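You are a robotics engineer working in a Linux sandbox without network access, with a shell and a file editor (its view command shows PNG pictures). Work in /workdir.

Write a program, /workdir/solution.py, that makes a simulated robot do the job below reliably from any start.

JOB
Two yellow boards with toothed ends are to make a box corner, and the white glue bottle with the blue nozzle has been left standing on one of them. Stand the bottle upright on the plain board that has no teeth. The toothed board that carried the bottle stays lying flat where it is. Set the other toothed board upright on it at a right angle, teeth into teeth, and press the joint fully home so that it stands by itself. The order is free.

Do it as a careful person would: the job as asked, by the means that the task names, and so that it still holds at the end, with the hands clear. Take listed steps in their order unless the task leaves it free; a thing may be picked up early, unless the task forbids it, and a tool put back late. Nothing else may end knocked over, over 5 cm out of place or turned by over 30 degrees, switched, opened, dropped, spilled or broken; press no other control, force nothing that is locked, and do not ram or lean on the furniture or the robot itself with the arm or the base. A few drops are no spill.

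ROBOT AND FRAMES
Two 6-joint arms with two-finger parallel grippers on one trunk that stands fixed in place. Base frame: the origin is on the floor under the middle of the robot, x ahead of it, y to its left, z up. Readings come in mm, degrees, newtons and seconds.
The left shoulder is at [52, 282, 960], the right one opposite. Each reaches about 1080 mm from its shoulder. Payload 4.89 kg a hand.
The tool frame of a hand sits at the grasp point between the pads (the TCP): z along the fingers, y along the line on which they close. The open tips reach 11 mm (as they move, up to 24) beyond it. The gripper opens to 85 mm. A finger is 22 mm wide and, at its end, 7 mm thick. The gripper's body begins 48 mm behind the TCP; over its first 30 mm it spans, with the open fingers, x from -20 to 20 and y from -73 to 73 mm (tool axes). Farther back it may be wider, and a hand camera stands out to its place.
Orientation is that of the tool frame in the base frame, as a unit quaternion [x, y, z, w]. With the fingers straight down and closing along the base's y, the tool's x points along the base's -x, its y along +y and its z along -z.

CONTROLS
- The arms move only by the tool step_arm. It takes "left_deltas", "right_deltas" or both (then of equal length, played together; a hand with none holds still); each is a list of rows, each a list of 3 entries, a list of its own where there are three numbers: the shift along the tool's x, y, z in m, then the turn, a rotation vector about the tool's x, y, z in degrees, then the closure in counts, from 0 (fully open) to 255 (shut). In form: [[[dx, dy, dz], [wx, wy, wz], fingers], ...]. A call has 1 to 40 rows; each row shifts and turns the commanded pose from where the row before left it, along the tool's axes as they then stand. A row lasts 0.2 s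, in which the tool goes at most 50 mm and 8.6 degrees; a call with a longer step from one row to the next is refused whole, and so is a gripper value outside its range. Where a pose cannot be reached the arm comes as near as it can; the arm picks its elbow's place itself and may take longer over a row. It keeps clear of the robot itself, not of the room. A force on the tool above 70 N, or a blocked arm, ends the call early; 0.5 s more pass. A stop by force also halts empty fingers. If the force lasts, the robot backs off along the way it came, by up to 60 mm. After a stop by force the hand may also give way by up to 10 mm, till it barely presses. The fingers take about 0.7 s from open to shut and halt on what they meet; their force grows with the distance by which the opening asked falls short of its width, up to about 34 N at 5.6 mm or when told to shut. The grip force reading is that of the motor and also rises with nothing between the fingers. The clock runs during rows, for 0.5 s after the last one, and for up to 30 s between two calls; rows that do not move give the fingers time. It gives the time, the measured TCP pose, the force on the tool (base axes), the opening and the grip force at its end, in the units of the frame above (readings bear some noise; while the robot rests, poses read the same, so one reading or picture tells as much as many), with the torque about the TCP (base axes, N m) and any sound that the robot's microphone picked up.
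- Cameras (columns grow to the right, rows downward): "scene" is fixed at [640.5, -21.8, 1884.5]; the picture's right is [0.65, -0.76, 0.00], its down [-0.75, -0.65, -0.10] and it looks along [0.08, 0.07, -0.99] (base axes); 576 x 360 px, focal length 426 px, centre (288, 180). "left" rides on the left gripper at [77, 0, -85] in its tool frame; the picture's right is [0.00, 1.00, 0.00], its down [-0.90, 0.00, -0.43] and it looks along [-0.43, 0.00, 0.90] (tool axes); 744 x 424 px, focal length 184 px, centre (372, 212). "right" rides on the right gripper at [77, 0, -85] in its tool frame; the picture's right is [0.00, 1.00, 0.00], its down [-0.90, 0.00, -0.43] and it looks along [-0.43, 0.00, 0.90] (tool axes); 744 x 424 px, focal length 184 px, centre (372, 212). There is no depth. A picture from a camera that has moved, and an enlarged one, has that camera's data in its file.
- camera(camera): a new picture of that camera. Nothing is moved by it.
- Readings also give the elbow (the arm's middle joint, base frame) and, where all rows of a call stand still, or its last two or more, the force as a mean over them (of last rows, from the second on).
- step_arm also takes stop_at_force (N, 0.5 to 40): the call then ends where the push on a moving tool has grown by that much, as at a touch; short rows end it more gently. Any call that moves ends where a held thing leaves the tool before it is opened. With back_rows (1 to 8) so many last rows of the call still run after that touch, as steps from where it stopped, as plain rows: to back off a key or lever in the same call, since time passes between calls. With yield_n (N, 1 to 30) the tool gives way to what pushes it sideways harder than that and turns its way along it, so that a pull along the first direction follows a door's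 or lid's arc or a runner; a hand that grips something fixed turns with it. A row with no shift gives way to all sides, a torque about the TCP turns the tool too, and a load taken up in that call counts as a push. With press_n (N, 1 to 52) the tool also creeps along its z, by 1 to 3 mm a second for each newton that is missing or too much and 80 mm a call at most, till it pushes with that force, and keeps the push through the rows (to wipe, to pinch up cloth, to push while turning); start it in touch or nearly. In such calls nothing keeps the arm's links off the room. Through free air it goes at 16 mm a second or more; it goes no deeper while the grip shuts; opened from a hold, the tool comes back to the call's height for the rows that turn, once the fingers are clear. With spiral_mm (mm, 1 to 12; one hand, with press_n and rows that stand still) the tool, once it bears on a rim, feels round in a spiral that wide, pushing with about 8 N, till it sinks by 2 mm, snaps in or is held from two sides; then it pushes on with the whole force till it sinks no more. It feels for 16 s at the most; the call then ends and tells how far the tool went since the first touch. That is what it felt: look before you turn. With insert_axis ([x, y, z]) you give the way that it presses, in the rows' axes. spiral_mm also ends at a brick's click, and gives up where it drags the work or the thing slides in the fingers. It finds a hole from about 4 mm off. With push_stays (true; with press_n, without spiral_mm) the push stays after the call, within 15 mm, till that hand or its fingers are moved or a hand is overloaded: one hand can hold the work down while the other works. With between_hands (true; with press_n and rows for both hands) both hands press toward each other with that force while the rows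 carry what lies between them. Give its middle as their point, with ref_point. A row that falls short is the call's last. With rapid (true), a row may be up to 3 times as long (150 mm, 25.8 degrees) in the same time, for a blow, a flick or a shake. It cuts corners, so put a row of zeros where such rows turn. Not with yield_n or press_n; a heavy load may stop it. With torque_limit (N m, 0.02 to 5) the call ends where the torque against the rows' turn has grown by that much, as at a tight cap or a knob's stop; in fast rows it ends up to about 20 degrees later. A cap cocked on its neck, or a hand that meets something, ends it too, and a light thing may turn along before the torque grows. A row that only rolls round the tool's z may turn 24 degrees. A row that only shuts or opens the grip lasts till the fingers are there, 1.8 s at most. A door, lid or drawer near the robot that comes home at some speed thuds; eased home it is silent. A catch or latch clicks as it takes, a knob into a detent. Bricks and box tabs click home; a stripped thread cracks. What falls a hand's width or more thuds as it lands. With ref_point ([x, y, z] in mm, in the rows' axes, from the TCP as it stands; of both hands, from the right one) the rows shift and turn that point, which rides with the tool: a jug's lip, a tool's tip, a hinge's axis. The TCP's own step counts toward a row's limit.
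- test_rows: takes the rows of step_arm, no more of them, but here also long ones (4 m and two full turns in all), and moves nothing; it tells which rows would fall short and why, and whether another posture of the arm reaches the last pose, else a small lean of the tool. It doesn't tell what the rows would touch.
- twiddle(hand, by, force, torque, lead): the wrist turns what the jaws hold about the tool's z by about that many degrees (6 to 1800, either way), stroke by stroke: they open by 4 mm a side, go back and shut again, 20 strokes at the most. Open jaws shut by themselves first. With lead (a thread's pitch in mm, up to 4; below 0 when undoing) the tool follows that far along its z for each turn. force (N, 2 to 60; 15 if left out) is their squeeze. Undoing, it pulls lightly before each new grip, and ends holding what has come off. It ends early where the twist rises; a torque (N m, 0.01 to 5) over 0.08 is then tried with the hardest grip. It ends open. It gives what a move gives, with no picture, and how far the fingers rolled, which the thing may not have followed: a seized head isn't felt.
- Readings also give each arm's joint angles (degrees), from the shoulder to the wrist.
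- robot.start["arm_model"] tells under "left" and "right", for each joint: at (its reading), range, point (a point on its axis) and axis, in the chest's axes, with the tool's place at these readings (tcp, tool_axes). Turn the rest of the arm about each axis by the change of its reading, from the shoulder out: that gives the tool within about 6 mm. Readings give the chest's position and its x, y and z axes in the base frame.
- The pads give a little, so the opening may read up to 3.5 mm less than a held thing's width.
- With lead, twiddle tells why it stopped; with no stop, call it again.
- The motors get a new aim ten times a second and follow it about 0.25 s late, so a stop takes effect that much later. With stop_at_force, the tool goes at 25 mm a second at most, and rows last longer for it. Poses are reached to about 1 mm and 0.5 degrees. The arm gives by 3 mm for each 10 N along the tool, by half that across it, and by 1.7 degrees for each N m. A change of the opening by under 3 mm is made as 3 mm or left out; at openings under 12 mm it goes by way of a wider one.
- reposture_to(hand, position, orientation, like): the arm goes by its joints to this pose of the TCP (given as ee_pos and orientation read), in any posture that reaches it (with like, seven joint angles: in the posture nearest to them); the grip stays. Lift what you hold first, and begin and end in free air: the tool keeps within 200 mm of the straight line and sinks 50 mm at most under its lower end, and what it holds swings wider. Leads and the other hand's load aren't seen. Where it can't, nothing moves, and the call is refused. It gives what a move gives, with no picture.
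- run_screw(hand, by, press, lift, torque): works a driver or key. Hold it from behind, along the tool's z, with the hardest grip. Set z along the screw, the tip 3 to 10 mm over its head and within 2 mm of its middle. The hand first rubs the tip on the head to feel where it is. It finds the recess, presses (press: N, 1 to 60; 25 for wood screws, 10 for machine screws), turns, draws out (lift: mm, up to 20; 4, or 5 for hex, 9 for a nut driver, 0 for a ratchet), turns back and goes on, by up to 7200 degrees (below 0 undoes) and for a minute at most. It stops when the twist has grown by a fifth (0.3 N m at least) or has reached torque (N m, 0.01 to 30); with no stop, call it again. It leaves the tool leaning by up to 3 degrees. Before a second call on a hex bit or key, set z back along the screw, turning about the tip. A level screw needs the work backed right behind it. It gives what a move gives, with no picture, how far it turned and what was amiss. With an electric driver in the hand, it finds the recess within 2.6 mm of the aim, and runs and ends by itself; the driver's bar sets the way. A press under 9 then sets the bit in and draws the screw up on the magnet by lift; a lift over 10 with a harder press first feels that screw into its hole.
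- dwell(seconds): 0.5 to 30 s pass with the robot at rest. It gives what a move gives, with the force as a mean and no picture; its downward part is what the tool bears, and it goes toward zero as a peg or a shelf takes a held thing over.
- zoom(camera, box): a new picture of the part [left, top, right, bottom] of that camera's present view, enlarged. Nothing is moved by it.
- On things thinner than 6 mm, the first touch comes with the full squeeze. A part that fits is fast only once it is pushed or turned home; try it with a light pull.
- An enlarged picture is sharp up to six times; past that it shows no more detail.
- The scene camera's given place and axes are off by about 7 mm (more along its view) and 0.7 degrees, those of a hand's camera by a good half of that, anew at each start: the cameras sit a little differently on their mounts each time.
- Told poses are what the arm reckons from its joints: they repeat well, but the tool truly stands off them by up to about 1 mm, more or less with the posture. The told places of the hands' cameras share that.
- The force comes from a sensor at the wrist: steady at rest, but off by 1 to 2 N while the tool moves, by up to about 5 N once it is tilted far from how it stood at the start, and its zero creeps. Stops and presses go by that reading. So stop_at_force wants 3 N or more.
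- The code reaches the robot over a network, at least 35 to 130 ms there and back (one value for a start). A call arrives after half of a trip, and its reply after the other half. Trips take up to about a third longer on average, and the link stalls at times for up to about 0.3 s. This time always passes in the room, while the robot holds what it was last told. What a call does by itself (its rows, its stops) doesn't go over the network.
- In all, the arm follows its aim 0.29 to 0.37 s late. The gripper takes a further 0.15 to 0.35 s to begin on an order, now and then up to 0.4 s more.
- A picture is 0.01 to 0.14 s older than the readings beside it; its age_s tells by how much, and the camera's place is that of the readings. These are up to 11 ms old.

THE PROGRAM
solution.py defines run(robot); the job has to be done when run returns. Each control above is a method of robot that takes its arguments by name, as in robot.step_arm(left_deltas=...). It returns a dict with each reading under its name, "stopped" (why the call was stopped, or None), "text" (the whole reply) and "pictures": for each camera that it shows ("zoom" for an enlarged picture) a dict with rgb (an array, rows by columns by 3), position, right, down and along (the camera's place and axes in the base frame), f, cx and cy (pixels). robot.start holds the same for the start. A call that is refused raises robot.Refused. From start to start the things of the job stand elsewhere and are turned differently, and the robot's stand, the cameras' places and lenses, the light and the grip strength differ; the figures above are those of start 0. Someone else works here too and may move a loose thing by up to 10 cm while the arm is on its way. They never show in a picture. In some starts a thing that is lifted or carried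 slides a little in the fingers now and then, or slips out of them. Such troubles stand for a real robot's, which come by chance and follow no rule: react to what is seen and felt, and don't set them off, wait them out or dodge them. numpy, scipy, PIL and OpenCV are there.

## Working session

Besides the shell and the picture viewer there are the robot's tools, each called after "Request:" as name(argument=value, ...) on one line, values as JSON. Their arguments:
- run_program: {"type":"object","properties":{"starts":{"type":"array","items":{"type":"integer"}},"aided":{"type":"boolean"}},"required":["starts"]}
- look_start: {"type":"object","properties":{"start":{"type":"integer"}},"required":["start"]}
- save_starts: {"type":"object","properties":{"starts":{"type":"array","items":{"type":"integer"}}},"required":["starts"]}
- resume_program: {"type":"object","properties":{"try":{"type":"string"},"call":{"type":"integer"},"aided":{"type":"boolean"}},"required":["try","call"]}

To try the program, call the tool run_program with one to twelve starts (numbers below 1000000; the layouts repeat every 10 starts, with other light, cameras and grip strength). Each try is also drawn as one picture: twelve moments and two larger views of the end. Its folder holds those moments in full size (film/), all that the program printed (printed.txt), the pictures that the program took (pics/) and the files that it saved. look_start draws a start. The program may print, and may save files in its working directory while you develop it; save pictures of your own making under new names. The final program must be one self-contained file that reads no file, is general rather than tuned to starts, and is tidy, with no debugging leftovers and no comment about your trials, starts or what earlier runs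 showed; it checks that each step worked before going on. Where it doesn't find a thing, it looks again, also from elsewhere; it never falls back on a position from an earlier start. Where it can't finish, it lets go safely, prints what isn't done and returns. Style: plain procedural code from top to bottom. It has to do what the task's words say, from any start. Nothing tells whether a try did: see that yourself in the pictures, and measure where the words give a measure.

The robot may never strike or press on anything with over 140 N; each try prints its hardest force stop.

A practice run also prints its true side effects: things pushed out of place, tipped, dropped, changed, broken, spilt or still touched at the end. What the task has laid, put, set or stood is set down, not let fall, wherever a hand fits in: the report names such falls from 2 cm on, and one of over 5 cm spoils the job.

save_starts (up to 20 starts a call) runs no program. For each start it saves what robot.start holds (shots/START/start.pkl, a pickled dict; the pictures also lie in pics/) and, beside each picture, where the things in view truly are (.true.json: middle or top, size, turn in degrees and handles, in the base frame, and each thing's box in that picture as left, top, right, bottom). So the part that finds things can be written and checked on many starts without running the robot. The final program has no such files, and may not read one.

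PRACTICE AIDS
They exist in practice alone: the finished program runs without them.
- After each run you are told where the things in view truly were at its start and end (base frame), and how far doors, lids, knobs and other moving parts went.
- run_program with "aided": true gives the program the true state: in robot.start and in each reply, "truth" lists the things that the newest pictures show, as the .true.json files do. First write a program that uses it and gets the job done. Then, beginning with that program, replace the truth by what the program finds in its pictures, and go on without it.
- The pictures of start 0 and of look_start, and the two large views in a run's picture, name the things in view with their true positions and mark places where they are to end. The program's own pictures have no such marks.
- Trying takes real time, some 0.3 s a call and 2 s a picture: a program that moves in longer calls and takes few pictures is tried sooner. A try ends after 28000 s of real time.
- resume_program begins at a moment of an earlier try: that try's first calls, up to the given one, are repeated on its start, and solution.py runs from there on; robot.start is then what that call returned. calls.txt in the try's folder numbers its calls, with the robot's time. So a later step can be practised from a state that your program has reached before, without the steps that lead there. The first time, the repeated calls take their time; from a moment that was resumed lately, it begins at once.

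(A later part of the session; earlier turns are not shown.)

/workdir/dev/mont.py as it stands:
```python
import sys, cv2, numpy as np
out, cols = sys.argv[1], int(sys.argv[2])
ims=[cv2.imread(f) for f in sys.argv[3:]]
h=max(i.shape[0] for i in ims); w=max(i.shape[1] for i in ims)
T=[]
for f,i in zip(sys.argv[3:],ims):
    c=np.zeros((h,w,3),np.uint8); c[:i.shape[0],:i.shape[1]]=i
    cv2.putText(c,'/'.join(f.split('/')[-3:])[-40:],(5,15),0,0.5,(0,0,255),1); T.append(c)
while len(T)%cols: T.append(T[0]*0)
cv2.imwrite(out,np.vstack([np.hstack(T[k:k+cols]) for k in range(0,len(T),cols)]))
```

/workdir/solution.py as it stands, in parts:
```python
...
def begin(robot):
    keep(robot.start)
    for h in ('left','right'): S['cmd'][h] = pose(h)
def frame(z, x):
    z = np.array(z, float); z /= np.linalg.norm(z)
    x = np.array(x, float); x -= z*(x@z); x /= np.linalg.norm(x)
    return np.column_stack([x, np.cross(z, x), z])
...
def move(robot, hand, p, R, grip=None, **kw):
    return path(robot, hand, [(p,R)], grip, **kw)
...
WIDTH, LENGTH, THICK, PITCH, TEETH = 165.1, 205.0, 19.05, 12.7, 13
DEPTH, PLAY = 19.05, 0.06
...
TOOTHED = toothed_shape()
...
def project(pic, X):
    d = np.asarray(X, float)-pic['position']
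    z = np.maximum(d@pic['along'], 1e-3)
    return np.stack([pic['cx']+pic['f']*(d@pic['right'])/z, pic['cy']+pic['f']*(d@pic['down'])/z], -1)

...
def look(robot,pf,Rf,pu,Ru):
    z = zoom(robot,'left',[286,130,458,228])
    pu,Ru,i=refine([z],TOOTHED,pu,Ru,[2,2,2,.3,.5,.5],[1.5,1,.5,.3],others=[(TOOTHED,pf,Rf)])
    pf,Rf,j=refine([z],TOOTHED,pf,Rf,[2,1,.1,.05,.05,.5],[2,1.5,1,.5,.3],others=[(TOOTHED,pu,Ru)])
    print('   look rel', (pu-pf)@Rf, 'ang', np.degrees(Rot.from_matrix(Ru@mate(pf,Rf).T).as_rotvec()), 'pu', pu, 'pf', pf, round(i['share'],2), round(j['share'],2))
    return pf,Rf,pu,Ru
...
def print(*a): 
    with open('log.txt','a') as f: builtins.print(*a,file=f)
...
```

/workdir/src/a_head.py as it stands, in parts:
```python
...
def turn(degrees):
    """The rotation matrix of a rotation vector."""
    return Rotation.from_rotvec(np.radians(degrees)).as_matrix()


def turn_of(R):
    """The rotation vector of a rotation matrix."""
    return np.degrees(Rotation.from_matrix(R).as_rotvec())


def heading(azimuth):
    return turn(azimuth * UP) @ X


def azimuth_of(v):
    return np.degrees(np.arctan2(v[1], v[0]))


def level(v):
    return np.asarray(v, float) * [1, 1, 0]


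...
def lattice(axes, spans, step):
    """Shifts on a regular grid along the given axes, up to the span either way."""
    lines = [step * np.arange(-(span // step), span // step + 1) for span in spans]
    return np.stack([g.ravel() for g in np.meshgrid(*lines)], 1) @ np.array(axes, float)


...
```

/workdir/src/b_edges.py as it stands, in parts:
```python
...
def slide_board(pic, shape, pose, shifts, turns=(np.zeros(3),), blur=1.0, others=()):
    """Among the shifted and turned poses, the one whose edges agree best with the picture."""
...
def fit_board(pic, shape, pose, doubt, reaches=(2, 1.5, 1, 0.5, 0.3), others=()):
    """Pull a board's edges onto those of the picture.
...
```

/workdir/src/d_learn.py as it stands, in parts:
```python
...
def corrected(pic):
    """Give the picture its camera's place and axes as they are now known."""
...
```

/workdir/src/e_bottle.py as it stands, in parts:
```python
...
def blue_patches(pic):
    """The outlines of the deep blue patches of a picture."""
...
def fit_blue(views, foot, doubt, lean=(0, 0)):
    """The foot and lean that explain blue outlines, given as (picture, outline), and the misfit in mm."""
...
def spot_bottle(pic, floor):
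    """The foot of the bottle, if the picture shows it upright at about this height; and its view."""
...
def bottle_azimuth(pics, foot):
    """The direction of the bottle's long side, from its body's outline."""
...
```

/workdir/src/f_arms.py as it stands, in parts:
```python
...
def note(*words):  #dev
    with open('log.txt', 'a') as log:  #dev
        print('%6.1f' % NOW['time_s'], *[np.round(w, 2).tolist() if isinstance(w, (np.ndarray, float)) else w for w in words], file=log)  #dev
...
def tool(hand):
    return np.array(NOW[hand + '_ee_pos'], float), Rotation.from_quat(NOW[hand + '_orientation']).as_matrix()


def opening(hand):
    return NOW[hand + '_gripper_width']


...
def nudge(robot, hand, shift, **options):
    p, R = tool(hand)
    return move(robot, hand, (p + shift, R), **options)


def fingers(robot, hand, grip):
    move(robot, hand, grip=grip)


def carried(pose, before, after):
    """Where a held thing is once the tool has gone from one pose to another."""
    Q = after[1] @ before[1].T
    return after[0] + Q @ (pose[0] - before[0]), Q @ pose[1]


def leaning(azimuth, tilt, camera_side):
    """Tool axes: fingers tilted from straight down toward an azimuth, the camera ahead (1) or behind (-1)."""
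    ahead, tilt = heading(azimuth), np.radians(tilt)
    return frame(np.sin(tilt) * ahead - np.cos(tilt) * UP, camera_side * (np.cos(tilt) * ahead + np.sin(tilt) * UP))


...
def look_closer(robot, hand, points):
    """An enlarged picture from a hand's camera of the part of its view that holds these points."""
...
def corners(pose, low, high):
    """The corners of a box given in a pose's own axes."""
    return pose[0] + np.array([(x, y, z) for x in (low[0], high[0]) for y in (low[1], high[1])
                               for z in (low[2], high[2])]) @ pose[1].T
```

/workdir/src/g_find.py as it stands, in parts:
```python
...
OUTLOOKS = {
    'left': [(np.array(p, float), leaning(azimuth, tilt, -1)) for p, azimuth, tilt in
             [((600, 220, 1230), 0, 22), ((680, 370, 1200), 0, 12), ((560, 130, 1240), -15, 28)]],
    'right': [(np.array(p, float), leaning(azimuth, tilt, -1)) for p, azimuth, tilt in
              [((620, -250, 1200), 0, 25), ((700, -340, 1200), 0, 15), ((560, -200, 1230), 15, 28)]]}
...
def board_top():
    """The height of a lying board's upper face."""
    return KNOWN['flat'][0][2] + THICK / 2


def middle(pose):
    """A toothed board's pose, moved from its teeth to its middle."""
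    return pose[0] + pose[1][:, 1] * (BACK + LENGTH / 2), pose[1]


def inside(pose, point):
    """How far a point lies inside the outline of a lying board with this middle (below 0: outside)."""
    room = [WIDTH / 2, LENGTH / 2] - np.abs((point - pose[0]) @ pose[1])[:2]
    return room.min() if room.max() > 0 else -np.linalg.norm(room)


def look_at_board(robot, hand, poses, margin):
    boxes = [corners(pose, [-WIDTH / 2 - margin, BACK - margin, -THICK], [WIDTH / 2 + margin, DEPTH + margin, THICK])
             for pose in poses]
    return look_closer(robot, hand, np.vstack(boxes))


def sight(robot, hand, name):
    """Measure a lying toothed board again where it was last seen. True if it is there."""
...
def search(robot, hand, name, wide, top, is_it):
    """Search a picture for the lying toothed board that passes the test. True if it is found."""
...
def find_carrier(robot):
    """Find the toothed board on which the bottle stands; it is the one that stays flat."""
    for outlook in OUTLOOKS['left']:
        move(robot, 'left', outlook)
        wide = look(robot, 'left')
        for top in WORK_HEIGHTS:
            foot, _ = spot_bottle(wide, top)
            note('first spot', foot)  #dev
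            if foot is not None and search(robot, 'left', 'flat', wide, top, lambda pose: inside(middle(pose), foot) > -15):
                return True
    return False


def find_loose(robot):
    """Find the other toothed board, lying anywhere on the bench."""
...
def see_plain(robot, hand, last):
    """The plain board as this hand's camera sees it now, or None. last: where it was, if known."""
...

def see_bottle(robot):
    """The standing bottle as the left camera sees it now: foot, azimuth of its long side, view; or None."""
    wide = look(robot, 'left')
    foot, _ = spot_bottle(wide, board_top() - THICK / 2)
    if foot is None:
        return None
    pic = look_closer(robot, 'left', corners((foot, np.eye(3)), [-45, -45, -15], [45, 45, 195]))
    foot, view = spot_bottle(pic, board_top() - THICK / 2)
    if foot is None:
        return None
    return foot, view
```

```bash
cd /workdir && python3 - <<'E'
s=open('src/g_find.py').read()
i=s.index('def see_bottle')
s=s[:i]+'''def see_bottle(robot):
    """The foot of the standing bottle and the left camera's view of it, or None twice."""
    floor = board_top() - THICK / 4
    foot, _ = spot_bottle(look(robot, 'left'), floor)
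    if foot is None:
        return None, None
    return spot_bottle(look_closer(robot, 'left', corners((foot, np.eye(3)), [-45, -45, -15], [45, 45, 195])), floor)


def see_bottle_near(robot, foot, doubt):
    """The bottle's foot and lean from a close look at where it should be, or None twice."""
    pic = look(robot, 'left')
    aim = project(pic, foot + CAP_HEIGHT * UP)
    scale = pic['f'] / np.linalg.norm(foot + CAP_HEIGHT * UP - pic['position'])
    fits = [fit_blue([(pic, outline)], foot, doubt) for outline in blue_patches(pic)
            if np.linalg.norm(outline.mean(0) - aim) < 60 * scale and len(outline) > 40 * scale]
    foot, lean, misfit = min(fits, key=lambda fit: fit[2], default=(None, None, np.inf))
    note('bottle', foot, lean, float(misfit))  #dev
    return (foot, lean) if misfit < 2 else (None, None)
'''
s=s.replace("inside(middle(pose), foot) > -15","inside(middle(pose), foot) > -45")
open('src/g_find.py','w').write(s)
E
cat > src/h_carry.py <<'E'


# ---------------------------------------------------------------- moving the bottle

LEFT_SHOULDER = np.array([52, 282, 960.0])
GRIP_HEIGHT, CLEARANCE = 72, 12


def handy_azimuth(point):
    """Where the left hand best points when it lies low near this point."""
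    return azimuth_of(point - LEFT_SHOULDER) - 72


def bottle_grip(foot, azimuth, back=0):
    """The tool's pose around the bottle's body, or so far back from it."""
    R = leaning(azimuth, 70, 1)
    return foot + GRIP_HEIGHT * UP - 6 * heading(azimuth) - back * R[:, 2], R


def side_to_take(views, foot):
    """The handiest azimuth from which the fingers close squarely on the bottle."""
    long_side = bottle_azimuth([pic for pic, _ in views], foot)
    return long_side + 90 * round((handy_azimuth(foot) - long_side) / 90)


def set_down(robot, hand, reach):
    """Lower the hand until what it holds touches down. True if it did."""
    nudge(robot, hand, -reach * UP, pace=3, stop_at_force=4)
    return bool(NOW['stopped'])


def close_on_bottle(robot, foot, azimuth, stations):
    """Come in on the bottle, looking at each station, and grip it. Gives its foot, or None."""
    for back in stations:
        if not move(robot, 'left', bottle_grip(foot, azimuth, back), pace=25 if back else 15):
            return None
        seen, _ = see_bottle_near(robot, foot, [30, 30, 1, 0.3, 0.3])
        if seen is None or np.linalg.norm(seen - foot) > (20 if back else 9):
            return None
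        foot = seen
    fingers(robot, 'left', SHUT)
    return foot if 30 < opening('left') < 75 else None


def take_bottle(robot, foot, first):
    """Measure the bottle from a second side and grip it. Gives its foot, or None."""
    azimuth = side_to_take([first], foot)
    move(robot, 'left', (foot - 120 * heading(azimuth) + 290 * UP, leaning(azimuth, 30, 1)), grip=OPEN)
    sight(robot, 'left', 'flat')
    foot, second = see_bottle(robot)
    if foot is None:
        return None
    views = [(corrected(pic), outline) for pic, outline in (first, second)]
    foot, _, misfit = fit_blue(views, foot, [30, 30, 30, 0.3, 0.3])
    note('two views', foot, float(misfit))  #dev
    if misfit > 2.5:
        return None
    azimuth = side_to_take(views, foot)
    far, R = bottle_grip(foot, azimuth, 170)
    move(robot, 'left', (far + 130 * UP, R), (far + 30 * UP, R))
    sight(robot, 'left', 'flat')
    floor = board_top() - THICK * (foot[2] < board_top() - THICK / 2)
    foot, _ = see_bottle_near(robot, level(foot) + floor * UP, [30, 30, 1, 0.3, 0.3])
    return None if foot is None else close_on_bottle(robot, foot, azimuth, (75, 0))


def firm_ground(foot, plain):
    """Whether a bottle set down here would stand clear of every board's edge."""
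    return all(abs(inside(board, foot)) > 36 for board in (plain, middle(KNOWN['flat'])))


def carry_bottle(robot, foot, plain):
    """Carry the gripped bottle low to the middle of the plain board and set it down there."""
    checked = False
    for _ in range(50):
        foot, lean = see_bottle_near(robot, foot, [15, 15, 15, 4, 4])
        if foot is None or opening('left') < 12:
            break
        p, R = tool('left')
        azimuth, way = azimuth_of(R[:, 2]), level(plain[0] - foot)
        distance, rise = np.linalg.norm(way), board_top() + CLEARANCE - foot[2]
        if np.linalg.norm(lean) > 6:
            goal = (p + max(rise, 0) * UP, turn([*(-0.7 * lean), 0]) @ R)
        elif distance < 8 and checked:
            break
        elif p[2] - foot[2] > GRIP_HEIGHT + 18 and firm_ground(foot, plain):
            set_down(robot, 'left', THICK + CLEARANCE + 10)
            foot = carried((foot, R), (p, R), tool('left'))[0]
            fingers(robot, 'left', OPEN)
            foot = close_on_bottle(robot, foot, azimuth, (0,))
            if foot is None:
                return
            continue
        elif rise > 4:
            goal = (p + rise * UP, R)
        elif distance < 8:
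            seen = see_plain(robot, 'right', plain)
            checked = seen is None or np.linalg.norm(seen[0] - plain[0]) < 20
            plain = plain if checked else seen
            continue
        else:
            part = 1 / np.ceil(distance / 40)
            Q = turn(part * np.clip(handy_azimuth(plain[0]) - azimuth, -distance / 4, distance / 4) * UP)
            goal = (foot + part * way + Q @ (p - foot) + rise * UP, Q @ R)
        move(robot, 'left', goal, pace=12)
        foot = carried((foot, R), (p, R), tool('left'))[0]
    if opening('left') >= 12:
        set_down(robot, 'left', THICK + CLEARANCE + 15)


def leave_bottle(robot):
    """Open the left hand and draw it back and up."""
    fingers(robot, 'left', OPEN)
    p, R = tool('left')
    if p[2] < board_top() + 250:
        back = p - 110 * R[:, 2]
        move(robot, 'left', (back, R), (level(back) + (board_top() + 330) * UP, R), pace=30)


def move_bottle(robot, plain):
    """See to it that the bottle stands well inside the plain board. Gives that board's pose, or None."""
    blind = 0
    for _ in range(8):
        move(robot, 'left', OUTLOOKS['left'][blind % 3])
        if not sight(robot, 'left', 'flat'):
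            search(robot, 'left', 'flat', look(robot, 'left'), board_top(),
                   lambda pose: np.linalg.norm(pose[0] - KNOWN['flat'][0]) < 120)
        plain = see_plain(robot, 'left', plain)
        foot, view = see_bottle(robot)
        note('survey', None if plain is None else plain[0], foot)  #dev
        if plain is None or foot is None:
            blind += 1
        elif inside(plain, foot) > 45:
            return plain
        else:
            foot = take_bottle(robot, foot, view)
            if foot is not None:
                carry_bottle(robot, foot, plain)
            leave_bottle(robot)
    return None
E
cat > src/i_join.py <<'E'


# ---------------------------------------------------------------- standing the loose board up

# Places of the upright board's teeth in the joint's axes (along the row, outward, up), from home.
BESIDE, OVER = np.array([0, 33, 0.0]), np.array([-0.1, 3, DEPTH + 2])
END_GRIP, TOP_GRIP, PALM = 13, 30, 48


def lying_axes(pose):
    """A lying toothed board's axes with z up: along its teeth, toward their tips, up."""
    return frame(UP, np.cross(pose[1][:, 1], UP))


def joint_axes(flat):
    """Along the flat board's row of teeth, toward their tips, and across its upper face."""
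    return flat[1] * [1, 1, np.sign(flat[1][2, 2])]


def mated(flat, offset):
    """The pose of the upright board, teeth down and fit to mesh, at this offset from home."""
    row, _, up = joint_axes(flat).T
    return flat[0] + joint_axes(flat) @ offset, np.column_stack([-row, -up, np.cross(row, up)])


def offset_of(board, flat):
    return (board[0] - flat[0]) @ joint_axes(flat)


def top_of(board):
    return board[0] + BACK * board[1][:, 1]


def grip_depth(board):
    return (tool('right')[0] - top_of(board)) @ board[1][:, 1]


def steer(robot, board, goal, **options):
    """Move the held board to a pose. Gives where it should now be."""
    before = tool('right')
    move(robot, 'right', carried(before, board, goal), **options)
    return carried(board, before, tool('right'))


def watch_joint(robot):
    """Bring the left camera over the flat board, facing its teeth. True if it sees them."""
    for back, height in ((170, 340), (78, 150)):
        out = lying_axes(KNOWN['flat'])[:, 1]
        move(robot, 'left', (KNOWN['flat'][0] - back * out + height * UP, leaning(azimuth_of(out), 35, -1)))
        if not sight(robot, 'left', 'flat'):
            return False
    return True


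def see_upright(robot, guess, span):
    """The upright board as the left camera sees it whole, up to span along its row from a guess; or None."""
    others = [(TOOTHED, KNOWN['flat'])]
    row, _, across = guess[1].T
    pic = look_at_board(robot, 'left', [guess], span)
    _, pose = slide_board(pic, TOOTHED, guess, lattice([row, UP, across], [span, 26, 6], 2), blur=1.5, others=others)
    _, pose = slide_board(pic, TOOTHED, pose, lattice([row, UP, across], [8, 4, 4], 1),
                          [a * across for a in range(-6, 7)], others=others)
    pose, share, _ = fit_board(pic, TOOTHED, pose, [4, 4, 4, 1, 1.5, 1.5], others=others)
    note('upright', guess[0], '->', pose[0], 'offset', offset_of(pose, KNOWN['flat']), turn_of(pose[1] @ mated(KNOWN['flat'], OVER)[1].T), share)  #dev
    return pose if share > 0.55 else None


def grip_lying(robot):
    """Take the loose board by the plain end, which juts out over the bench's edge. True if it is held."""
    side_grip = frame([1, 1, 0], np.array([-1, 1, 0]))
    stations = [([-20, 70, 150], frame([0.26, 0, -0.97], heading(-110))),
                ([-60, -60, 170], frame([1, 0, -1], np.array([-1, 0, -1]))),
                ([-20, -70, 120], side_grip), ([0, -45, 0], side_grip), ([0, 0, 0], side_grip)]
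    for offset, R in stations:
        axes = lying_axes(KNOWN['loose'])
        pose = (KNOWN['loose'][0] + axes @ (offset + (BACK + END_GRIP) * Y), axes @ R)
        if offset[2] > 0:
            done = move(robot, 'right', pose, grip=WIDE, swing=6) and sight(robot, 'right', 'loose')
        else:
            done = move(robot, 'right', pose, pace=25 if offset[1] else 5, stop_at_force=5)
        if not done:
            return False
    fingers(robot, 'right', SHUT)
    return abs(opening('right') - THICK) < 4


def tip_up(robot):
    """Swing the gripped board up about the tips of its teeth, clear of the flat one. Gives its pose."""
    lying, grip = KNOWN['loose'], tool('right')
    side, ahead, _ = lying_axes(lying).T
    pivot = lying[0] + DEPTH / 2 * ahead - THICK / 2 * UP
    draw = max(10, BESIDE[1] - offset_of((pivot + THICK / 2 * ahead, None), KNOWN['flat'])[1])
    poses = []
    for angle in range(0, 91, 5):
        Q, lift = turn(-angle * side), 1 + 3 * np.sin(np.radians(angle))
        poses.append((pivot + lift * UP - draw * min(1, angle / 30) * ahead + Q @ (grip[0] - pivot), Q @ grip[1]))
    move(robot, 'right', *poses)
    return carried(lying, grip, tool('right'))


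def bring_beside(robot, board):
    """Carry the upright board just over the bench to its place beside the joint. Gives its pose, or None."""
    goal = mated(KNOWN['flat'], BESIDE + 4 * UP)
    for _ in range(12):
        board = see_upright(robot, board, 50)
        if board is None or opening('right') < 12:
            return None
        way = goal[0] - board[0]
        distance = np.linalg.norm(level(way))
        if distance < 8:
            return board
        step = level(way) / np.ceil(distance / 70) + way[2] * UP * (grip_depth(board) > 7)
        board = steer(robot, board, (board[0] + step, goal[1]), pace=12)
    return None


def grip_top(robot, board):
    """Set the upright board down and take it anew from straight above. Gives its pose, or None."""
    before = tool('right')
    set_down(robot, 'right', 35)
    board = carried(board, before, tool('right'))
    fingers(robot, 'right', AJAR)
    board = see_upright(robot, board, 20)
    if board is None:
        return None
    p, R = tool('right')
    row, across = board[1][:, 0], R[:, 1]
    down = frame(-UP, row * np.sign(row @ R[:, 0]))
    goal = top_of(board) - TOP_GRIP * UP
    move(robot, 'right', (p, down), (goal - across * ((goal - p) @ across), down), pace=8, swing=6)
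    fingers(robot, 'right', SHUT)
    return see_upright(robot, board, 10) if abs(opening('right') - THICK) < 4 else None


# ---------------------------------------------------------------- making the joint

def see_joint(robot, board):
    """Measure both boards in one close picture of the teeth. Gives the upright one's pose, or None."""
    flat = KNOWN['flat']
    marks = np.array([(-84, -35, 45), (84, -35, 45), (0, -90, 10), (0, 15, 48)])
    pic = look_closer(robot, 'left', flat[0] + marks @ joint_axes(flat).T)
    row, _, across = board[1].T
    others = [(TOOTHED, flat)]
    _, pose = slide_board(pic, TOOTHED, (board[0] - 11 * UP, board[1]), lattice([row, UP], [5, 15], 1),
                          [a * across for a in (-2, -1, 0, 1, 2)], others=others)
    pose, share, _ = fit_board(pic, TOOTHED, pose, [2, 2, 2, 0.3, 0.5, 0.5], (1.5, 1, 0.5, 0.3), others)
    flat, flat_share, _ = fit_board(pic, TOOTHED, flat, [2, 2, 0.5, 0.1, 0.1, 0.5], others=[(TOOTHED, pose)])
    note('joint', offset_of(pose, flat), turn_of(pose[1] @ mated(flat, OVER)[1].T), 'flat', flat[0], share, flat_share, 'depth', float(grip_depth(pose)))  #dev
    if min(share, flat_share) < 0.55:
        return None
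    KNOWN['flat'] = flat
    return pose


def mesh_teeth(robot, board):
    """Bring the held board's teeth over the gaps and let them sink in. Gives its pose, or None."""
    misses = 0
    for _ in range(40):
        flat = KNOWN['flat']
        offset, aim = offset_of(board, flat), OVER + X * (0, 0.25, -0.25)[misses % 3]
        skew = np.linalg.norm(turn_of(mated(flat, aim)[1] @ board[1].T))
        if offset[2] < DEPTH - 1.5 and offset[1] < 10 and skew < 2:
            return board
        if grip_depth(board) < 16:
            board = grip_top(robot, board)
        elif offset[2] < DEPTH + 1:
            board = steer(robot, board, (board[0] + (DEPTH + 4 - offset[2]) * UP, board[1]), pace=8)
        elif skew < 0.7 and (np.abs(offset - aim) < [0.3, 1, 1]).all():
            board = steer(robot, board, (board[0] - 5 * UP, board[1]), pace=1, rest=2)
            misses += 1
        else:
            far = np.linalg.norm(offset - aim) > 10
            goal = mated(flat, aim + 2 * far * UP)
            board = steer(robot, board, (goal[0], goal[1] if skew > 0.5 else board[1]), pace=4, rest=2,
                          **({'stop_at_force': 6} if far else {}))
        board = board and (see_joint(robot, board) or see_upright(robot, board, 30))
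        if board is None or opening('right') < 12:
            return None
    return None


def press_with_palm(robot, board, force):
    """Open the fingers around the upright board, press on its top with the palm and come away."""
    fingers(robot, 'right', WIDE)
    p, R = tool('right')
    move(robot, 'right', (top_of(board) - (PALM + 16) * UP, R), pace=2, stop_at_force=force)
    move(robot, 'right', (top_of(board) + 35 * UP, R), pace=20)


def press_home(robot, board):
    """Sink the meshed board to the bottom of the gaps and press it home. True if it then stands there."""
    for height in (9, 9):
        offset = offset_of(board, KNOWN['flat'])
        shift = [0, (-0.2 - offset[1]) * (offset[2] < 11), min(0, height - offset[2])]
        board = steer(robot, board, (board[0] + joint_axes(KNOWN['flat']) @ shift, board[1]), pace=1.5, stop_at_force=12)
        board = see_joint(robot, board) or board
    nudge(robot, 'right', -24 * UP, pace=1.5, stop_at_force=28)
    for force in (36, 40, 40):
        press_with_palm(robot, mated(KNOWN['flat'], np.zeros(3)), force)
        if joint_is_home(robot):
            return True
    return False


def joint_is_home(robot):
    board = see_joint(robot, mated(KNOWN['flat'], 2 * UP))
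    return (board is not None and NOW['snapped'] and (np.abs(offset_of(board, KNOWN['flat'])) < [1, 1.5, 1]).all()
            and abs(board[1][2, 1]) > np.cos(np.radians(2)))


def join_boards(robot):
    """Stand the loose board up and press it into the flat one. True if the joint is made."""
    if not (find_loose(robot) and watch_joint(robot) and grip_lying(robot)):
        return False
    board = bring_beside(robot, tip_up(robot))
    board = board and grip_top(robot, board)
    board = board and mesh_teeth(robot, board)
    return bool(board) and press_home(robot, board)
E
cat > src/j_run.py <<'E'


# ---------------------------------------------------------------- the job

def run(robot):
    begin(robot)
    move(robot, 'right', OUTLOOKS['right'][0])
    if not find_carrier(robot):
        print('Not done: the bottle and the board under it were not found.')
        return
    find_loose(robot)
    plain = move_bottle(robot, None)
    joined = plain is not None and join_boards(robot)
    print('bottle', plain is not None, 'joined', joined, NOW['time_s'])
E
cat > dev/build.py <<'E'
import glob, sys, re
final = 'final' in sys.argv
text = ''.join(open(f).read() for f in sorted(glob.glob('/workdir/src/*.py')))
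if final:
    text = ''.join(l for l in text.splitlines(True) if not l.rstrip().endswith('#dev'))
for extra in sys.argv[1:]:
    if extra.endswith('.py'): text += open(extra).read()
open('/workdir/solution.py', 'w').write(text)
compile(text, 'solution.py', 'exec'); print(len(text.splitlines()), 'lines')
E
python3 dev/build.py; python3 -m pyflakes solution.py 2>&1 | head
```

```text
1096 lines
python3.13: No module named pyflakes
```

Request:
run_program(starts=[20,21])

```text
start 20: the program ran to its end; ended at 107 s after 92 calls; force stops 0; side effects: pine end is still touched; picture: runs/014_start20/film.png
truly, at the start (base frame, mm): glue bottle middle [710.0, 30.0, 976.0], turned -90.0 degrees; uncut blank middle [760.0, 303.0, 879.0], turned 12.0 degrees; yellow pine side board middle [697.0, -10.0, 879.0], turned -90.0 degrees; yellow pine end board middle [865.0, -233.0, 879.0], turned 90.0 degrees
truly, at the end (base frame, mm): glue bottle middle [762.0, 304.0, 976.0], turned -78.0 degrees; uncut blank middle [760.0, 303.0, 879.0], turned 12.0 degrees; yellow pine side board middle [697.0, -10.0, 879.0], turned -90.0 degrees; yellow pine end board middle [683.0, -135.0, 981.0], turned -91.0 degrees
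bottle True joined False 106.9

start 21: the program ran to its end; ended at 159 s after 115 calls; force stops 0; side effects: none; picture: runs/014_start21/film.png
truly, at the start (base frame, mm): glue bottle middle [710.0, -20.0, 976.0], turned -90.0 degrees; uncut blank middle [798.0, 259.0, 879.0], turned 178.0 degrees; yellow pine side board middle [697.0, -60.0, 879.0], turned -90.0 degrees
truly, at the end (base frame, mm): glue bottle middle [801.0, 259.0, 976.0], turned -69.0 degrees; uncut blank middle [798.0, 259.0, 879.0], turned 178.0 degrees; yellow pine side board middle [698.0, -60.0, 879.0], turned -90.0 degrees; yellow pine end board middle [698.0, -153.0, 973.0], turned -90.0 degrees
bottle True joined False 159.1
```

```bash
cd /workdir && cut -c1-230 runs/014_start20/log.txt
```

```text
   1.9 move right [620.0, -250.4, 1199.7] off [0.0, -0.4, -0.3] [-0.02, 0.18, 0.11] F [1.0, 0.2, 0.0] w 85.2 
   3.5 move left [599.7, 219.8, 1230.0] off [-0.3, -0.2, 0.0] [-0.13, -0.15, 0.09] F [1.2, -0.6, 0.2] w 85.2 
   3.5 first spot [710.34, 30.76, 889.32]
   3.5 search left flat 0.55 [692.0, -98.0, 880.48] 0.87 [697.6, -100.98, 877.88] -90.04 1.0
   5.9 move right [619.9, -250.5, 1199.7] off [-0.1, -0.5, -0.3] [0.05, -0.29, -0.22] F [0.3, 0.3, -0.5] w 85.2 
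   5.9 search right loose 0.56 [872.0, -146.0, 878.62] 0.98 [869.66, -145.33, 879.93] 89.68 1.0
   8.3 move left [600.3, 220.1, 1230.1] off [0.3, 0.1, 0.1] [0.22, -0.01, 0.04] F [1.3, -1.1, 0.0] w 85.2 
   8.3 sight left flat 0.87 [696.78, -102.5, 878.67] est [696.67, -102.62, 878.67] -90.04 mount [0.01, 0.0, 0.05, 0.13, -0.15, -0.17]
   8.3 plain left [758.0, 300.0, 878.67] -> [759.83, 303.67, 878.35] -168.19 0.91
   8.3 survey [759.83, 303.67, 878.67] [713.02, 23.58, 882.63]
  14.5 move left [691.6, 141.4, 1172.2] off [-0.59, -0.36, -0.43] [-0.12, 0.21, -0.4] F [-1.3, 1.0, 2.9] w 85.2 
  14.5 sight left flat 0.99 [696.4, -104.58, 880.35] est [697.18, -103.55, 879.31] -90.14 mount [-0.33, 0.75, 0.53, 0.09, -0.25, -0.12]
  14.5 two views [709.23, 27.52, 888.71] 1.67
  17.7 move left [680.9, 191.3, 1048.5] off [0.45, 0.55, -0.35] [0.02, -0.21, 0.45] F [-1.5, 1.4, 4.0] w 85.2 
  17.7 sight left flat 0.71 [697.12, -103.15, 879.48] est [697.2, -103.58, 879.19] -90.14 mount [-0.4, 0.62, 0.6, 0.08, -0.25, -0.12]
  17.7 bottle [710.11, 26.85, 887.79] [0.01, -0.01] 0.88
  19.9 move left [696.5, 101.8, 985.3] off [-0.33, -0.36, -0.14] [-0.1, -0.08, -0.34] F [-1.1, 1.7, 4.3] w 85.2 
  19.9 bottle [709.63, 30.49, 888.45] [-0.01, 0.1] 0.42
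  21.9 move left [708.4, 37.1, 960.3] off [-0.19, 0.7, -0.15] [-0.06, -0.07, -0.05] F [-1.3, 1.8, 4.0] w 85.2 
  21.9 bottle [708.72, 31.13, 887.75] [-0.17, 0.41] 0.37
  24.3 move left [708.3, 37.0, 960.3] off [-0.1, -0.1, 0.0] [-0.04, -0.09, 0.16] F [-0.9, 1.5, 3.9] w 43.6 
  24.3 bottle [708.44, 26.02, 887.84] [-2.12, 0.43] 0.37
  25.7 move left [708.3, 36.7, 973.3] off [0.0, -0.3, 0.13] [0.1, 0.12, 0.02] F [-1.0, 1.7, 1.3] w 43.6 
  25.7 bottle [708.72, 27.17, 901.07] [-1.65, 0.41] 0.32
  27.3 move left [714.7, 71.0, 972.7] off [0.21, -0.25, -0.24] [0.02, -0.04, -0.27] F [-1.1, 1.1, 1.5] w 43.6 
  27.3 bottle [715.45, 60.27, 900.51] [-2.0, 0.26] 0.33
  28.9 move left [720.3, 106.1, 973.3] off [-0.51, 0.35, 0.4] [0.02, 0.01, 0.05] F [-0.9, 1.0, 1.6] w 43.6 
  28.9 bottle [721.03, 96.41, 900.99] [-1.58, 0.34] 0.34
  30.5 move left [727.2, 140.2, 973.3] off [0.64, -0.43, 0.28] [0.03, 0.08, 0.31] F [-0.6, 0.5, 1.4] w 43.6 
  30.5 bottle [727.56, 130.7, 900.66] [-1.45, 0.47] 0.42
  32.1 move left [733.7, 175.4, 973.0] off [0.24, 0.61, -0.36] [0.03, -0.04, -0.24] F [-0.5, 1.4, 1.8] w 43.6 
  32.1 bottle [733.93, 163.0, 900.46] [-2.27, 0.48] 0.58
  33.7 move left [739.6, 210.5, 973.1] off [-0.31, -0.06, -0.15] [0.02, 0.01, 0.06] F [-0.5, 1.3, 1.2] w 43.6 
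  33.7 bottle [741.15, 195.04, 900.89] [-3.42, 0.22] 0.7
  35.5 move left [745.2, 246.7, 972.7] off [-0.3, 0.02, -0.23] [-0.13, -0.08, 0.13] F [-0.4, 0.4, 1.5] w 43.6 
  35.5 bottle [746.51, 229.04, 900.9] [-4.11, 0.32] 0.94
  37.4 move left [751.1, 283.7, 973.3] off [-0.41, -0.29, 0.79] [0.03, 0.07, -0.17] F [-0.7, 1.0, 1.4] w 43.6 
  37.4 bottle [752.27, 262.4, 901.14] [-5.37, 0.3] 1.21
  38.8 move left [755.2, 305.1, 972.4] off [0.57, 0.78, -0.47] [0.01, -0.08, -0.22] F [-0.8, 0.3, 1.4] w 43.6 
  38.8 bottle [756.7, 287.22, 900.35] [-4.11, 0.32] 0.99
  40.3 move left [757.5, 320.4, 972.6] off [-0.57, -1.13, -0.16] [0.01, 0.16, 0.24] F [-0.3, 0.8, 1.1] w 42.0 
  40.3 bottle [757.49, 306.14, 899.82] [-2.49, 0.72] 1.19
  40.3 plain right [759.83, 303.67, 878.67] -> [766.08, 300.98, 879.69] -168.44 0.87
  40.3 bottle [756.71, 296.45, 900.32] [-5.97, 0.89] 1.77
  41.8 move left [758.5, 321.5, 973.4] off [1.0, 1.1, 0.41] [-0.17, 0.03, 0.01] F [-0.6, 0.9, 1.1] w 42.0 
  41.8 bottle [759.58, 321.14, 900.51] [4.26, -0.19] 0.47
  43.2 move left [758.2, 303.2, 973.7] off [-0.56, -0.85, 0.1] [-0.02, 0.03, 0.27] F [-0.9, 1.0, 1.4] w 42.0 
  43.2 bottle [760.01, 303.71, 900.83] [4.58, -0.35] 0.43
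  45.2 move left [758.4, 303.1, 962.5] off [0.2, -0.1, 34.85] [-0.09, -0.13, -0.02] F [-0.2, 0.9, 4.3] w 42.0 stopped in row 6 (left hand): the force on the tool changed by as much as was asked; the commanded pose now li
  46.9 move left [758.5, 303.2, 962.3] off [0.1, 0.1, -0.2] [0.09, 0.13, 0.02] F [-0.6, 1.0, 3.9] w 85.2 
  50.2 move left [724.9, 397.0, 1219.4] off [0.89, -0.9, 0.69] [0.18, 0.03, -0.28] F [-0.2, 0.8, 3.7] w 85.2 
  54.9 move left [600.3, 219.6, 1229.3] off [0.3, -0.4, -0.7] [0.05, 0.1, 0.36] F [0.9, -0.9, 0.1] w 85.2 
  54.9 sight left flat 0.93 [697.17, -103.46, 879.16] est [697.23, -103.58, 879.19] -90.14 mount [-0.43, 0.64, 0.61, 0.08, -0.25, -0.12]
  54.9 plain left [759.83, 303.67, 878.67] -> [761.23, 302.69, 878.66] -168.3 0.9
  54.9 survey [761.23, 302.69, 878.67] [767.63, 303.83, 884.38]
  56.7 move right [619.7, -250.2, 1199.8] off [-0.3, -0.2, -0.2] [0.05, -0.29, -0.22] F [1.1, 0.3, 0.0] w 85.2 
  56.7 sight right loose 0.94 [868.96, -143.6, 880.03] est [869.22, -143.55, 880.28] 89.72 mount [-0.02, 0.01, 0.0, 0.05, 0.18, 0.22]
  60.6 move left [696.9, 65.8, 1219.0] off [-0.73, -0.62, -0.19] [0.1, -0.23, -0.05] F [-1.6, 1.4, 2.5] w 85.2 
  60.6 sight left flat 0.94 [697.99, -103.5, 880.23] est [697.57, -103.82, 879.25] -90.08 mount [-0.58, 0.23, 0.86, 0.06, -0.24, -0.2]
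  63.1 move left [698.2, -25.9, 1029.6] off [0.52, -0.08, 0.35] [0.1, -0.18, 0.05] F [-1.5, 1.4, 3.0] w 85.2 
  63.1 sight left flat 0.9 [697.89, -103.96, 879.63] est [697.64, -103.84, 879.29] -90.07 mount [-0.67, -0.07, 0.82, 0.03, -0.23, -0.22]
  66.6 move right [848.4, -255.2, 1028.8] off [-0.27, 0.73, -1.48] [0.05, 0.41, 0.37] F [0.7, 0.9, -0.4] w 50.0 
  66.6 sight right loose 0.97 [868.82, -135.27, 879.51] est [862.99, -139.04, 881.36] 89.94 mount [2.22, -3.33, -4.93, 0.01, 0.43, 0.09]
  70.2 move right [802.0, -381.7, 1052.0] off [-0.75, -0.24, 0.64] [-0.17, -0.18, -0.14] F [1.5, 0.8, 0.2] w 50.4 
  70.2 sight right loose 0.94 [861.28, -139.21, 881.47] est [863.71, -139.52, 878.4] 89.94 mount [2.35, -5.18, -2.32, 0.0, 0.36, 0.06]
  74.5 move right [843.3, -391.2, 998.2] off [-0.16, 0.78, -0.2] [0.14, 0.12, 0.01] F [1.5, 1.1, 0.7] w 50.4 
  74.5 sight right loose 0.94 [864.13, -140.23, 877.93] est [863.93, -139.78, 878.15] 89.86 mount [2.53, -5.65, -2.22, -0.03, 0.3, 0.12]
  80.5 move right [863.8, -368.0, 878.9] off [0.44, -0.75, 0.75] [0.21, 0.09, 0.07] F [1.6, 1.5, 0.1] w 50.4 
  83.4 move right [863.3, -322.0, 877.0] off [-0.17, 0.25, -1.15] [-0.36, -0.03, 0.07] F [1.8, 0.7, 0.4] w 50.0 
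  85.5 move right [863.0, -322.4, 879.4] off [-0.3, -0.4, 2.4] [0.26, -0.02, -0.26] F [0.6, 0.7, 5.7] w 18.8 
  90.2 move right [863.7, -134.7, 1062.1] off [0.23, 1.09, -2.67] [-0.09, 0.05, 0.27] F [1.0, 0.5, -3.7] w 18.8 
  90.2 upright [864.0, -136.23, 879.48] -> [866.52, -136.18, 878.94] offset [-168.92, 32.14, -0.4] [-0.21, -0.08, 0.47] 0.97
  92.4 move right [807.5, -135.4, 1066.6] off [-0.14, 0.16, 0.13] [-0.2, -0.12, -0.15] F [1.2, 0.5, -3.8] w 18.8 
  92.4 upright [810.45, -136.88, 883.44] -> [810.35, -136.61, 883.41] offset [-112.75, 32.64, 4.08] [-0.19, -0.08, -0.12] 0.93
  94.8 move right [751.7, -135.9, 1065.6] off [0.31, 0.24, -0.9] [-0.19, -0.08, -0.12] F [1.0, 0.8, -3.8] w 18.8 
  94.8 upright [754.55, -137.11, 882.41] -> [754.35, -137.15, 882.85] offset [-56.75, 33.24, 3.53] [-0.16, -0.11, 0.03] 0.93
  97.1 move right [695.2, -136.0, 1066.7] off [-0.1, 0.1, 0.64] [0.41, -0.07, 0.14] F [1.3, 0.2, -4.0] w 18.8 
  97.1 upright [697.72, -135.42, 883.94] -> [697.39, -134.94, 884.62] offset [0.21, 31.09, 5.32] [0.38, 0.0, -0.01] 0.96
  98.9 move right [695.1, -136.0, 1062.1] off [-0.1, 0.0, 30.4] [0.0, -0.04, -0.0] F [0.3, 0.4, -2.8] w 18.8 stopped in row 4 (right hand): the force on the tool changed by as much as was asked; the commanded pose now l
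 100.1 move right [695.1, -136.0, 1062.1] off [0.0, 0.0, 0.0] [0.0, 0.0, 0.0] F [0.9, 0.3, -0.3] w 35.6 
 100.1 upright [697.43, -134.93, 880.03] -> [697.59, -135.45, 879.64] offset [0.01, 31.6, 0.34] [0.51, 0.05, -0.17] 0.95
 103.5 move right [697.5, -136.3, 1044.4] off [-0.23, -0.4, -0.72] [0.0, 0.0, -0.34] F [0.3, 1.1, 0.2] w 35.6 
 104.8 move right [697.4, -136.2, 1044.6] off [-0.1, 0.1, 0.2] [0.0, 0.0, 0.11] F [-0.2, 0.8, 0.2] w 19.2 
 104.8 upright [697.59, -135.45, 879.64] -> [697.53, -135.41, 870.19] offset [0.07, 31.56, -9.11] [0.41, 0.01, -0.29] 0.8
 106.9 move right [697.6, -135.6, 1076.9] off [0.2, 0.6, 0.14] [-0.0, -0.11, -0.11] F [1.1, 0.6, -5.0] w 18.8 
 106.9 joint [1.9, 31.46, 16.78] [0.4, -2.1, -0.38] flat [697.98, -103.51, 879.67] 0.17 0.95 depth 15.21
 106.9 upright [698.08, -134.81, 902.49] -> [698.42, -124.76, 878.56] offset [-0.8, 20.92, -0.74] [0.41, -0.0, -0.38] 0.22
```

```bash
cd /workdir && grep -n "" runs/014_start21/log.txt | cut -c1-230 | tail -n +66
```

```text
66:  87.8 upright [864.3, -187.11, 882.22] -> [869.4, -184.1, 879.33] offset [-170.82, 31.33, 0.04] [0.05, -0.57, 0.21] 0.95
67:  90.2 move right [810.5, -185.5, 1066.5] off [0.49, 0.33, -1.92] [0.47, -0.06, 0.38] F [-0.1, -1.2, -3.0] w 18.7 
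68:  90.2 upright [813.15, -182.82, 881.21] -> [813.23, -183.3, 880.78] offset [-114.65, 30.49, 1.55] [0.33, 0.05, 0.32] 0.9
69:  92.5 move right [753.0, -185.2, 1069.3] off [-0.01, 0.49, 0.46] [-0.17, 0.16, -0.26] F [-0.2, -1.0, -3.1] w 18.7 
70:  92.5 upright [755.4, -184.66, 883.56] -> [755.1, -185.06, 883.21] offset [-56.52, 32.22, 4.04] [0.01, 0.47, 0.13] 0.9
71:  94.8 move right [694.8, -186.1, 1070.7] off [-0.14, -0.14, 1.53] [-0.14, -0.51, 0.2] F [3.3, -0.6, 3.1] w 18.7 
72:  94.8 upright [700.08, -186.46, 884.68] -> [702.51, -187.04, 868.42] offset [-3.91, 34.17, -10.7] [-0.17, -0.73, 0.21] 0.74
73:  96.3 move right [695.1, -186.0, 1070.6] off [0.3, 0.1, 34.9] [0.0, 0.11, -0.0] F [1.3, -0.5, -0.2] w 18.7 stopped in row 3 (right hand): the force on the tool changed by as much as was asked; the commanded pose now l
74:  97.7 move right [695.2, -186.1, 1070.7] off [0.1, -0.1, 0.1] [0.21, 0.4, 0.09] F [0.6, -0.4, 1.2] w 35.6 
75:  97.7 upright [702.44, -186.94, 868.3] -> [703.06, -186.96, 879.07] offset [-4.47, 34.09, -0.05] [-0.13, -0.14, -0.08] 0.88
76: 101.3 move right [701.6, -186.4, 1045.0] off [-0.79, -0.27, 0.46] [-0.23, -0.34, -0.3] F [0.8, 0.8, 0.2] w 35.6 
77: 102.6 move right [701.6, -186.5, 1045.1] off [0.0, -0.1, 0.1] [0.0, 0.0, 0.0] F [0.6, 0.4, 0.5] w 18.7 
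78: 102.6 upright [703.06, -186.96, 879.07] -> [702.83, -186.85, 867.1] offset [-4.23, 33.98, -12.02] [-0.12, 0.08, -0.09] 0.77
79: 104.8 move right [701.8, -186.4, 1080.2] off [0.2, 0.1, 0.03] [0.0, -0.0, 0.0] F [0.2, 0.4, -3.7] w 18.7 
80: 104.8 joint [-4.21, 34.27, 26.6] [-0.13, 0.06, -0.23] flat [698.75, -152.34, 879.59] 0.35 0.88 depth 21.45
81: 104.8 upright [703.03, -186.75, 902.2] -> [703.01, -186.96, 914.52] offset [-4.46, 34.08, 35.4] [-0.25, -0.16, -0.21] 0.93
82: 108.3 move right [698.0, -155.4, 1066.7] off [0.57, -0.08, -1.15] [0.0, -0.0, 0.0] F [0.2, 0.3, -3.7] w 18.7 
83: 108.3 joint [-0.6, 2.15, 21.8] [-0.26, -0.22, -0.19] flat [698.66, -152.96, 879.51] 0.89 0.83 depth 30.08
84: 109.8 move right [698.0, -155.5, 1066.7] off [0.5, 0.75, 0.75] [0.0, -0.0, -0.0] F [0.3, 0.1, -3.8] w 18.7 
85: 109.8 joint [-0.62, 2.25, 21.74] [-0.26, -0.25, -0.15] flat [698.66, -152.86, 879.59] 0.89 0.85 depth 30.1
86: 111.4 move right [696.9, -156.0, 1065.7] off [-0.58, 0.25, -0.31] [0.0, -0.0, -0.0] F [0.3, 0.6, -3.8] w 18.7 
87: 111.4 joint [0.7, 3.07, 20.55] [-0.27, -0.16, -0.3] flat [698.74, -152.73, 879.61] 0.87 0.87 depth 29.93
88: 112.9 move right [697.8, -156.2, 1065.8] off [0.1, -0.27, -0.4] [0.0, 0.0, -0.0] F [0.6, 0.3, -3.8] w 18.7 
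89: 112.9 joint [-0.22, 3.07, 20.99] [-0.27, -0.21, -0.21] flat [698.69, -152.84, 879.61] 0.9 0.86 depth 30.27
90: 115.4 move right [697.6, -156.2, 1061.2] off [-0.2, 0.0, 0.4] [-0.0, 0.0, 0.0] F [0.8, 0.5, -3.0] w 18.7 
91: 115.4 joint [-0.16, 2.81, 12.75] [-0.27, 0.59, -0.44] flat [698.82, -152.97, 879.62] 0.7 0.86 depth 26.66
92: 117.2 move right [698.0, -156.2, 1058.1] off [0.4, -0.01, 0.65] [-0.0, -0.0, -0.0] F [0.1, 0.3, -3.8] w 18.7 
93: 117.2 joint [-0.43, 3.48, -1.37] [-0.28, -0.22, -0.49] flat [699.07, -152.85, 879.64] 0.92 0.99 depth 15.63
94: 118.9 move right [697.9, -153.4, 1057.3] off [-0.09, -0.88, -0.81] [-0.23, 0.12, -0.0] F [0.1, -0.5, -3.5] w 18.7 
95: 118.9 joint [-0.24, 1.27, -13.14] [-0.5, -0.04, -0.49] flat [699.06, -152.79, 879.6] 0.89 1.0 depth 4.63
96: 123.2 heard: snap
97: 123.2 move right [697.4, -153.2, 1045.8] off [-0.5, 0.2, 12.5] [0.23, -0.23, 0.0] F [-3.6, -1.6, 21.3] w 18.7 
98: 125.6 move right [697.9, -153.3, 1045.7] off [0.5, -0.1, -0.1] [-0.0, 0.0, 0.11] F [0.3, 0.1, 1.2] w 50.4 
99: 129.3 move right [698.4, -152.5, 1026.8] off [-0.48, 0.6, 15.72] [0.34, 0.23, 0.0] F [-0.3, 0.6, 3.4] w 50.4 stopped in row 16 (right hand): the force on the tool changed by as much as was asked; the commanded pose now 
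100: 131.3 move right [698.1, -152.9, 1109.0] off [-0.78, 0.2, -1.08] [-0.11, 0.23, -0.0] F [-0.1, 0.5, 0.2] w 50.4 
101: 131.3 joint [-0.68, 0.57, -7.0] [0.0, -0.9, 0.05] flat [699.3, -152.54, 879.6] 0.57 1.0 depth -40.92
102: 132.4 move right [698.2, -152.9, 1108.9] off [0.1, 0.0, -0.1] [0.0, 0.0, 0.0] F [-0.2, 0.5, -0.1] w 50.4 
103: 143.9 move right [699.1, -153.2, 1026.5] off [-0.02, -0.33, 15.42] [0.23, -0.23, 0.0] F [-2.2, -1.9, 29.7] w 50.4 
104: 145.9 move right [698.9, -152.4, 1095.0] off [-0.22, 0.47, -15.08] [-0.57, 0.12, -0.0] F [0.7, 0.4, 0.3] w 50.4 
105: 145.9 joint [-0.04, 0.64, -5.97] [0.02, -0.01, -0.01] flat [699.28, -152.62, 879.57] 1.0 1.0 depth -25.92
106: 147.0 move right [699.0, -152.5, 1095.0] off [0.1, -0.1, 0.0] [0.0, 0.0, 0.0] F [0.5, 0.4, 0.3] w 50.4 
107: 157.1 move right [699.5, -153.3, 1026.7] off [0.4, -0.35, 15.66] [0.46, -0.34, 0.0] F [-1.0, 0.6, 31.9] w 50.4 
108: 159.1 move right [699.3, -153.4, 1094.6] off [0.2, -0.45, -15.44] [-0.23, 0.57, -0.0] F [0.4, 0.4, 0.1] w 50.4 
109: 159.1 joint [-0.04, 0.6, -6.01] [0.01, -0.0, 0.01] flat [699.27, -152.65, 879.58] 1.0 1.0 depth -25.56
```

```bash
cd /workdir && ls runs/014_start20/pics | grep png | tail -8; ls runs/014_start21/pics | grep png | tail -18; cd runs/014_start20/pics; python3 ../../../dev/mont.py /workdir/m.png 2 $(ls *.png | tail -4)
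```

```text
091_zoom.png
093_zoom.png
095_zoom.png
098_zoom.png
101_zoom.png
105_zoom.png
107_zoom.png
108_zoom.png
084_zoom.png
086_zoom.png
088_zoom.png
091_zoom.png
094_zoom.png
098_zoom.png
100_zoom.png
101_zoom.png
104_zoom.png
106_zoom.png
108_zoom.png
110_zoom.png
113_zoom.png
115_zoom.png
117_zoom.png
124_zoom.png
130_zoom.png
136_zoom.png
```

View /workdir/m.png

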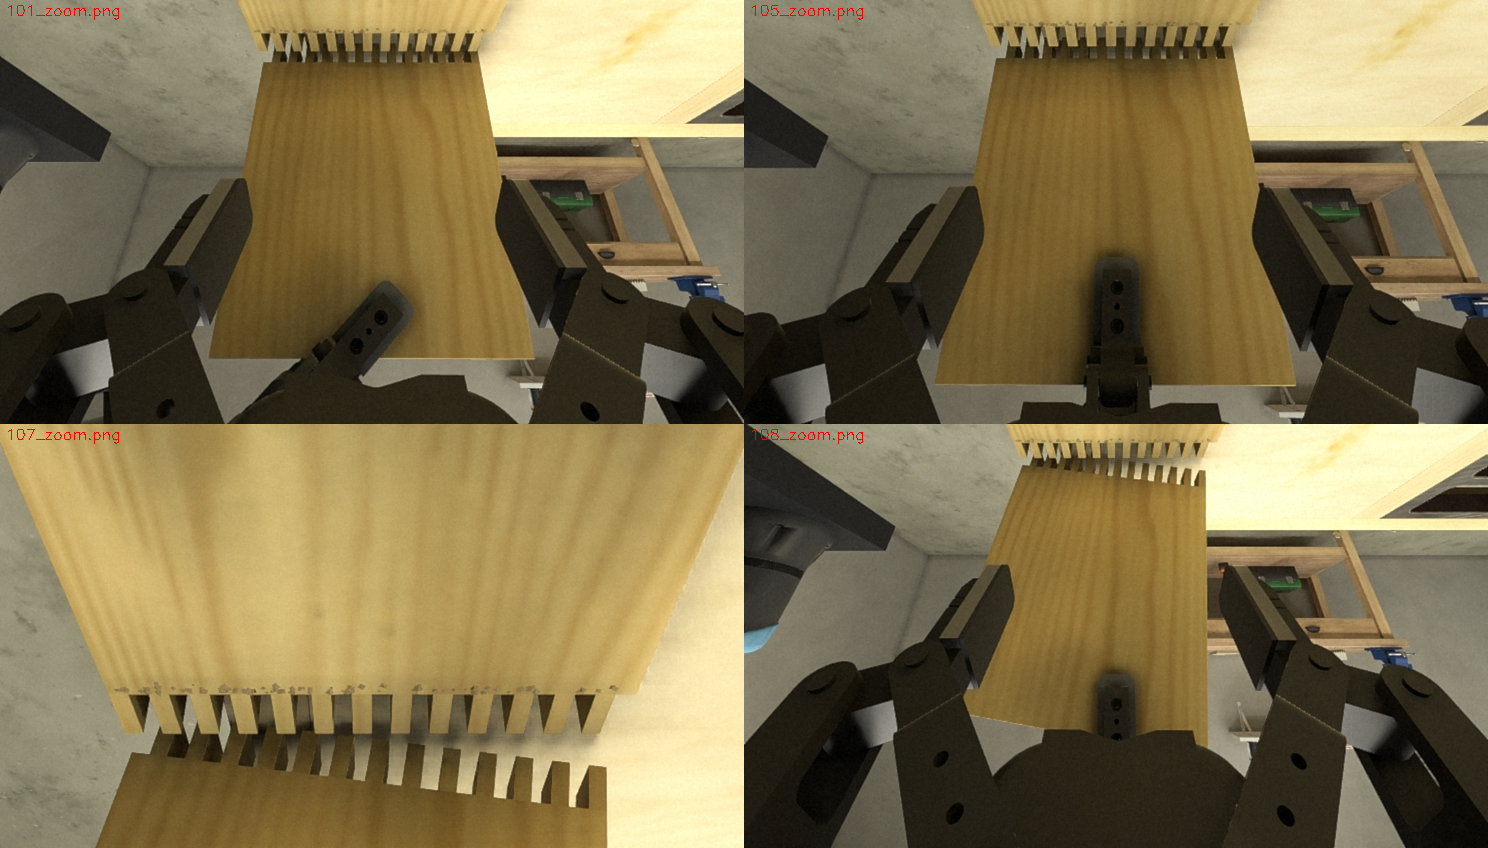

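```bash
cd /workdir/runs/014_start21/pics; python3 ../../../dev/mont.py /workdir/m.png 2 110_zoom.png 113_zoom.png 115_zoom.png 117_zoom.png 124_zoom.png $(ls *left.png | head -2 | tail -1); cat 113_zoom.json
```

```text
{"position": [699.4, 37.4, 1054.7], "right": [1.0, 0.0061, 0.0042], "down": [-0.0006, -0.4952, 0.8688], "along": [0.0073, -0.8688, -0.4952], "f": 758.6, "cx": 359.7, "cy": 440.5, "age_s": 0.034}
```

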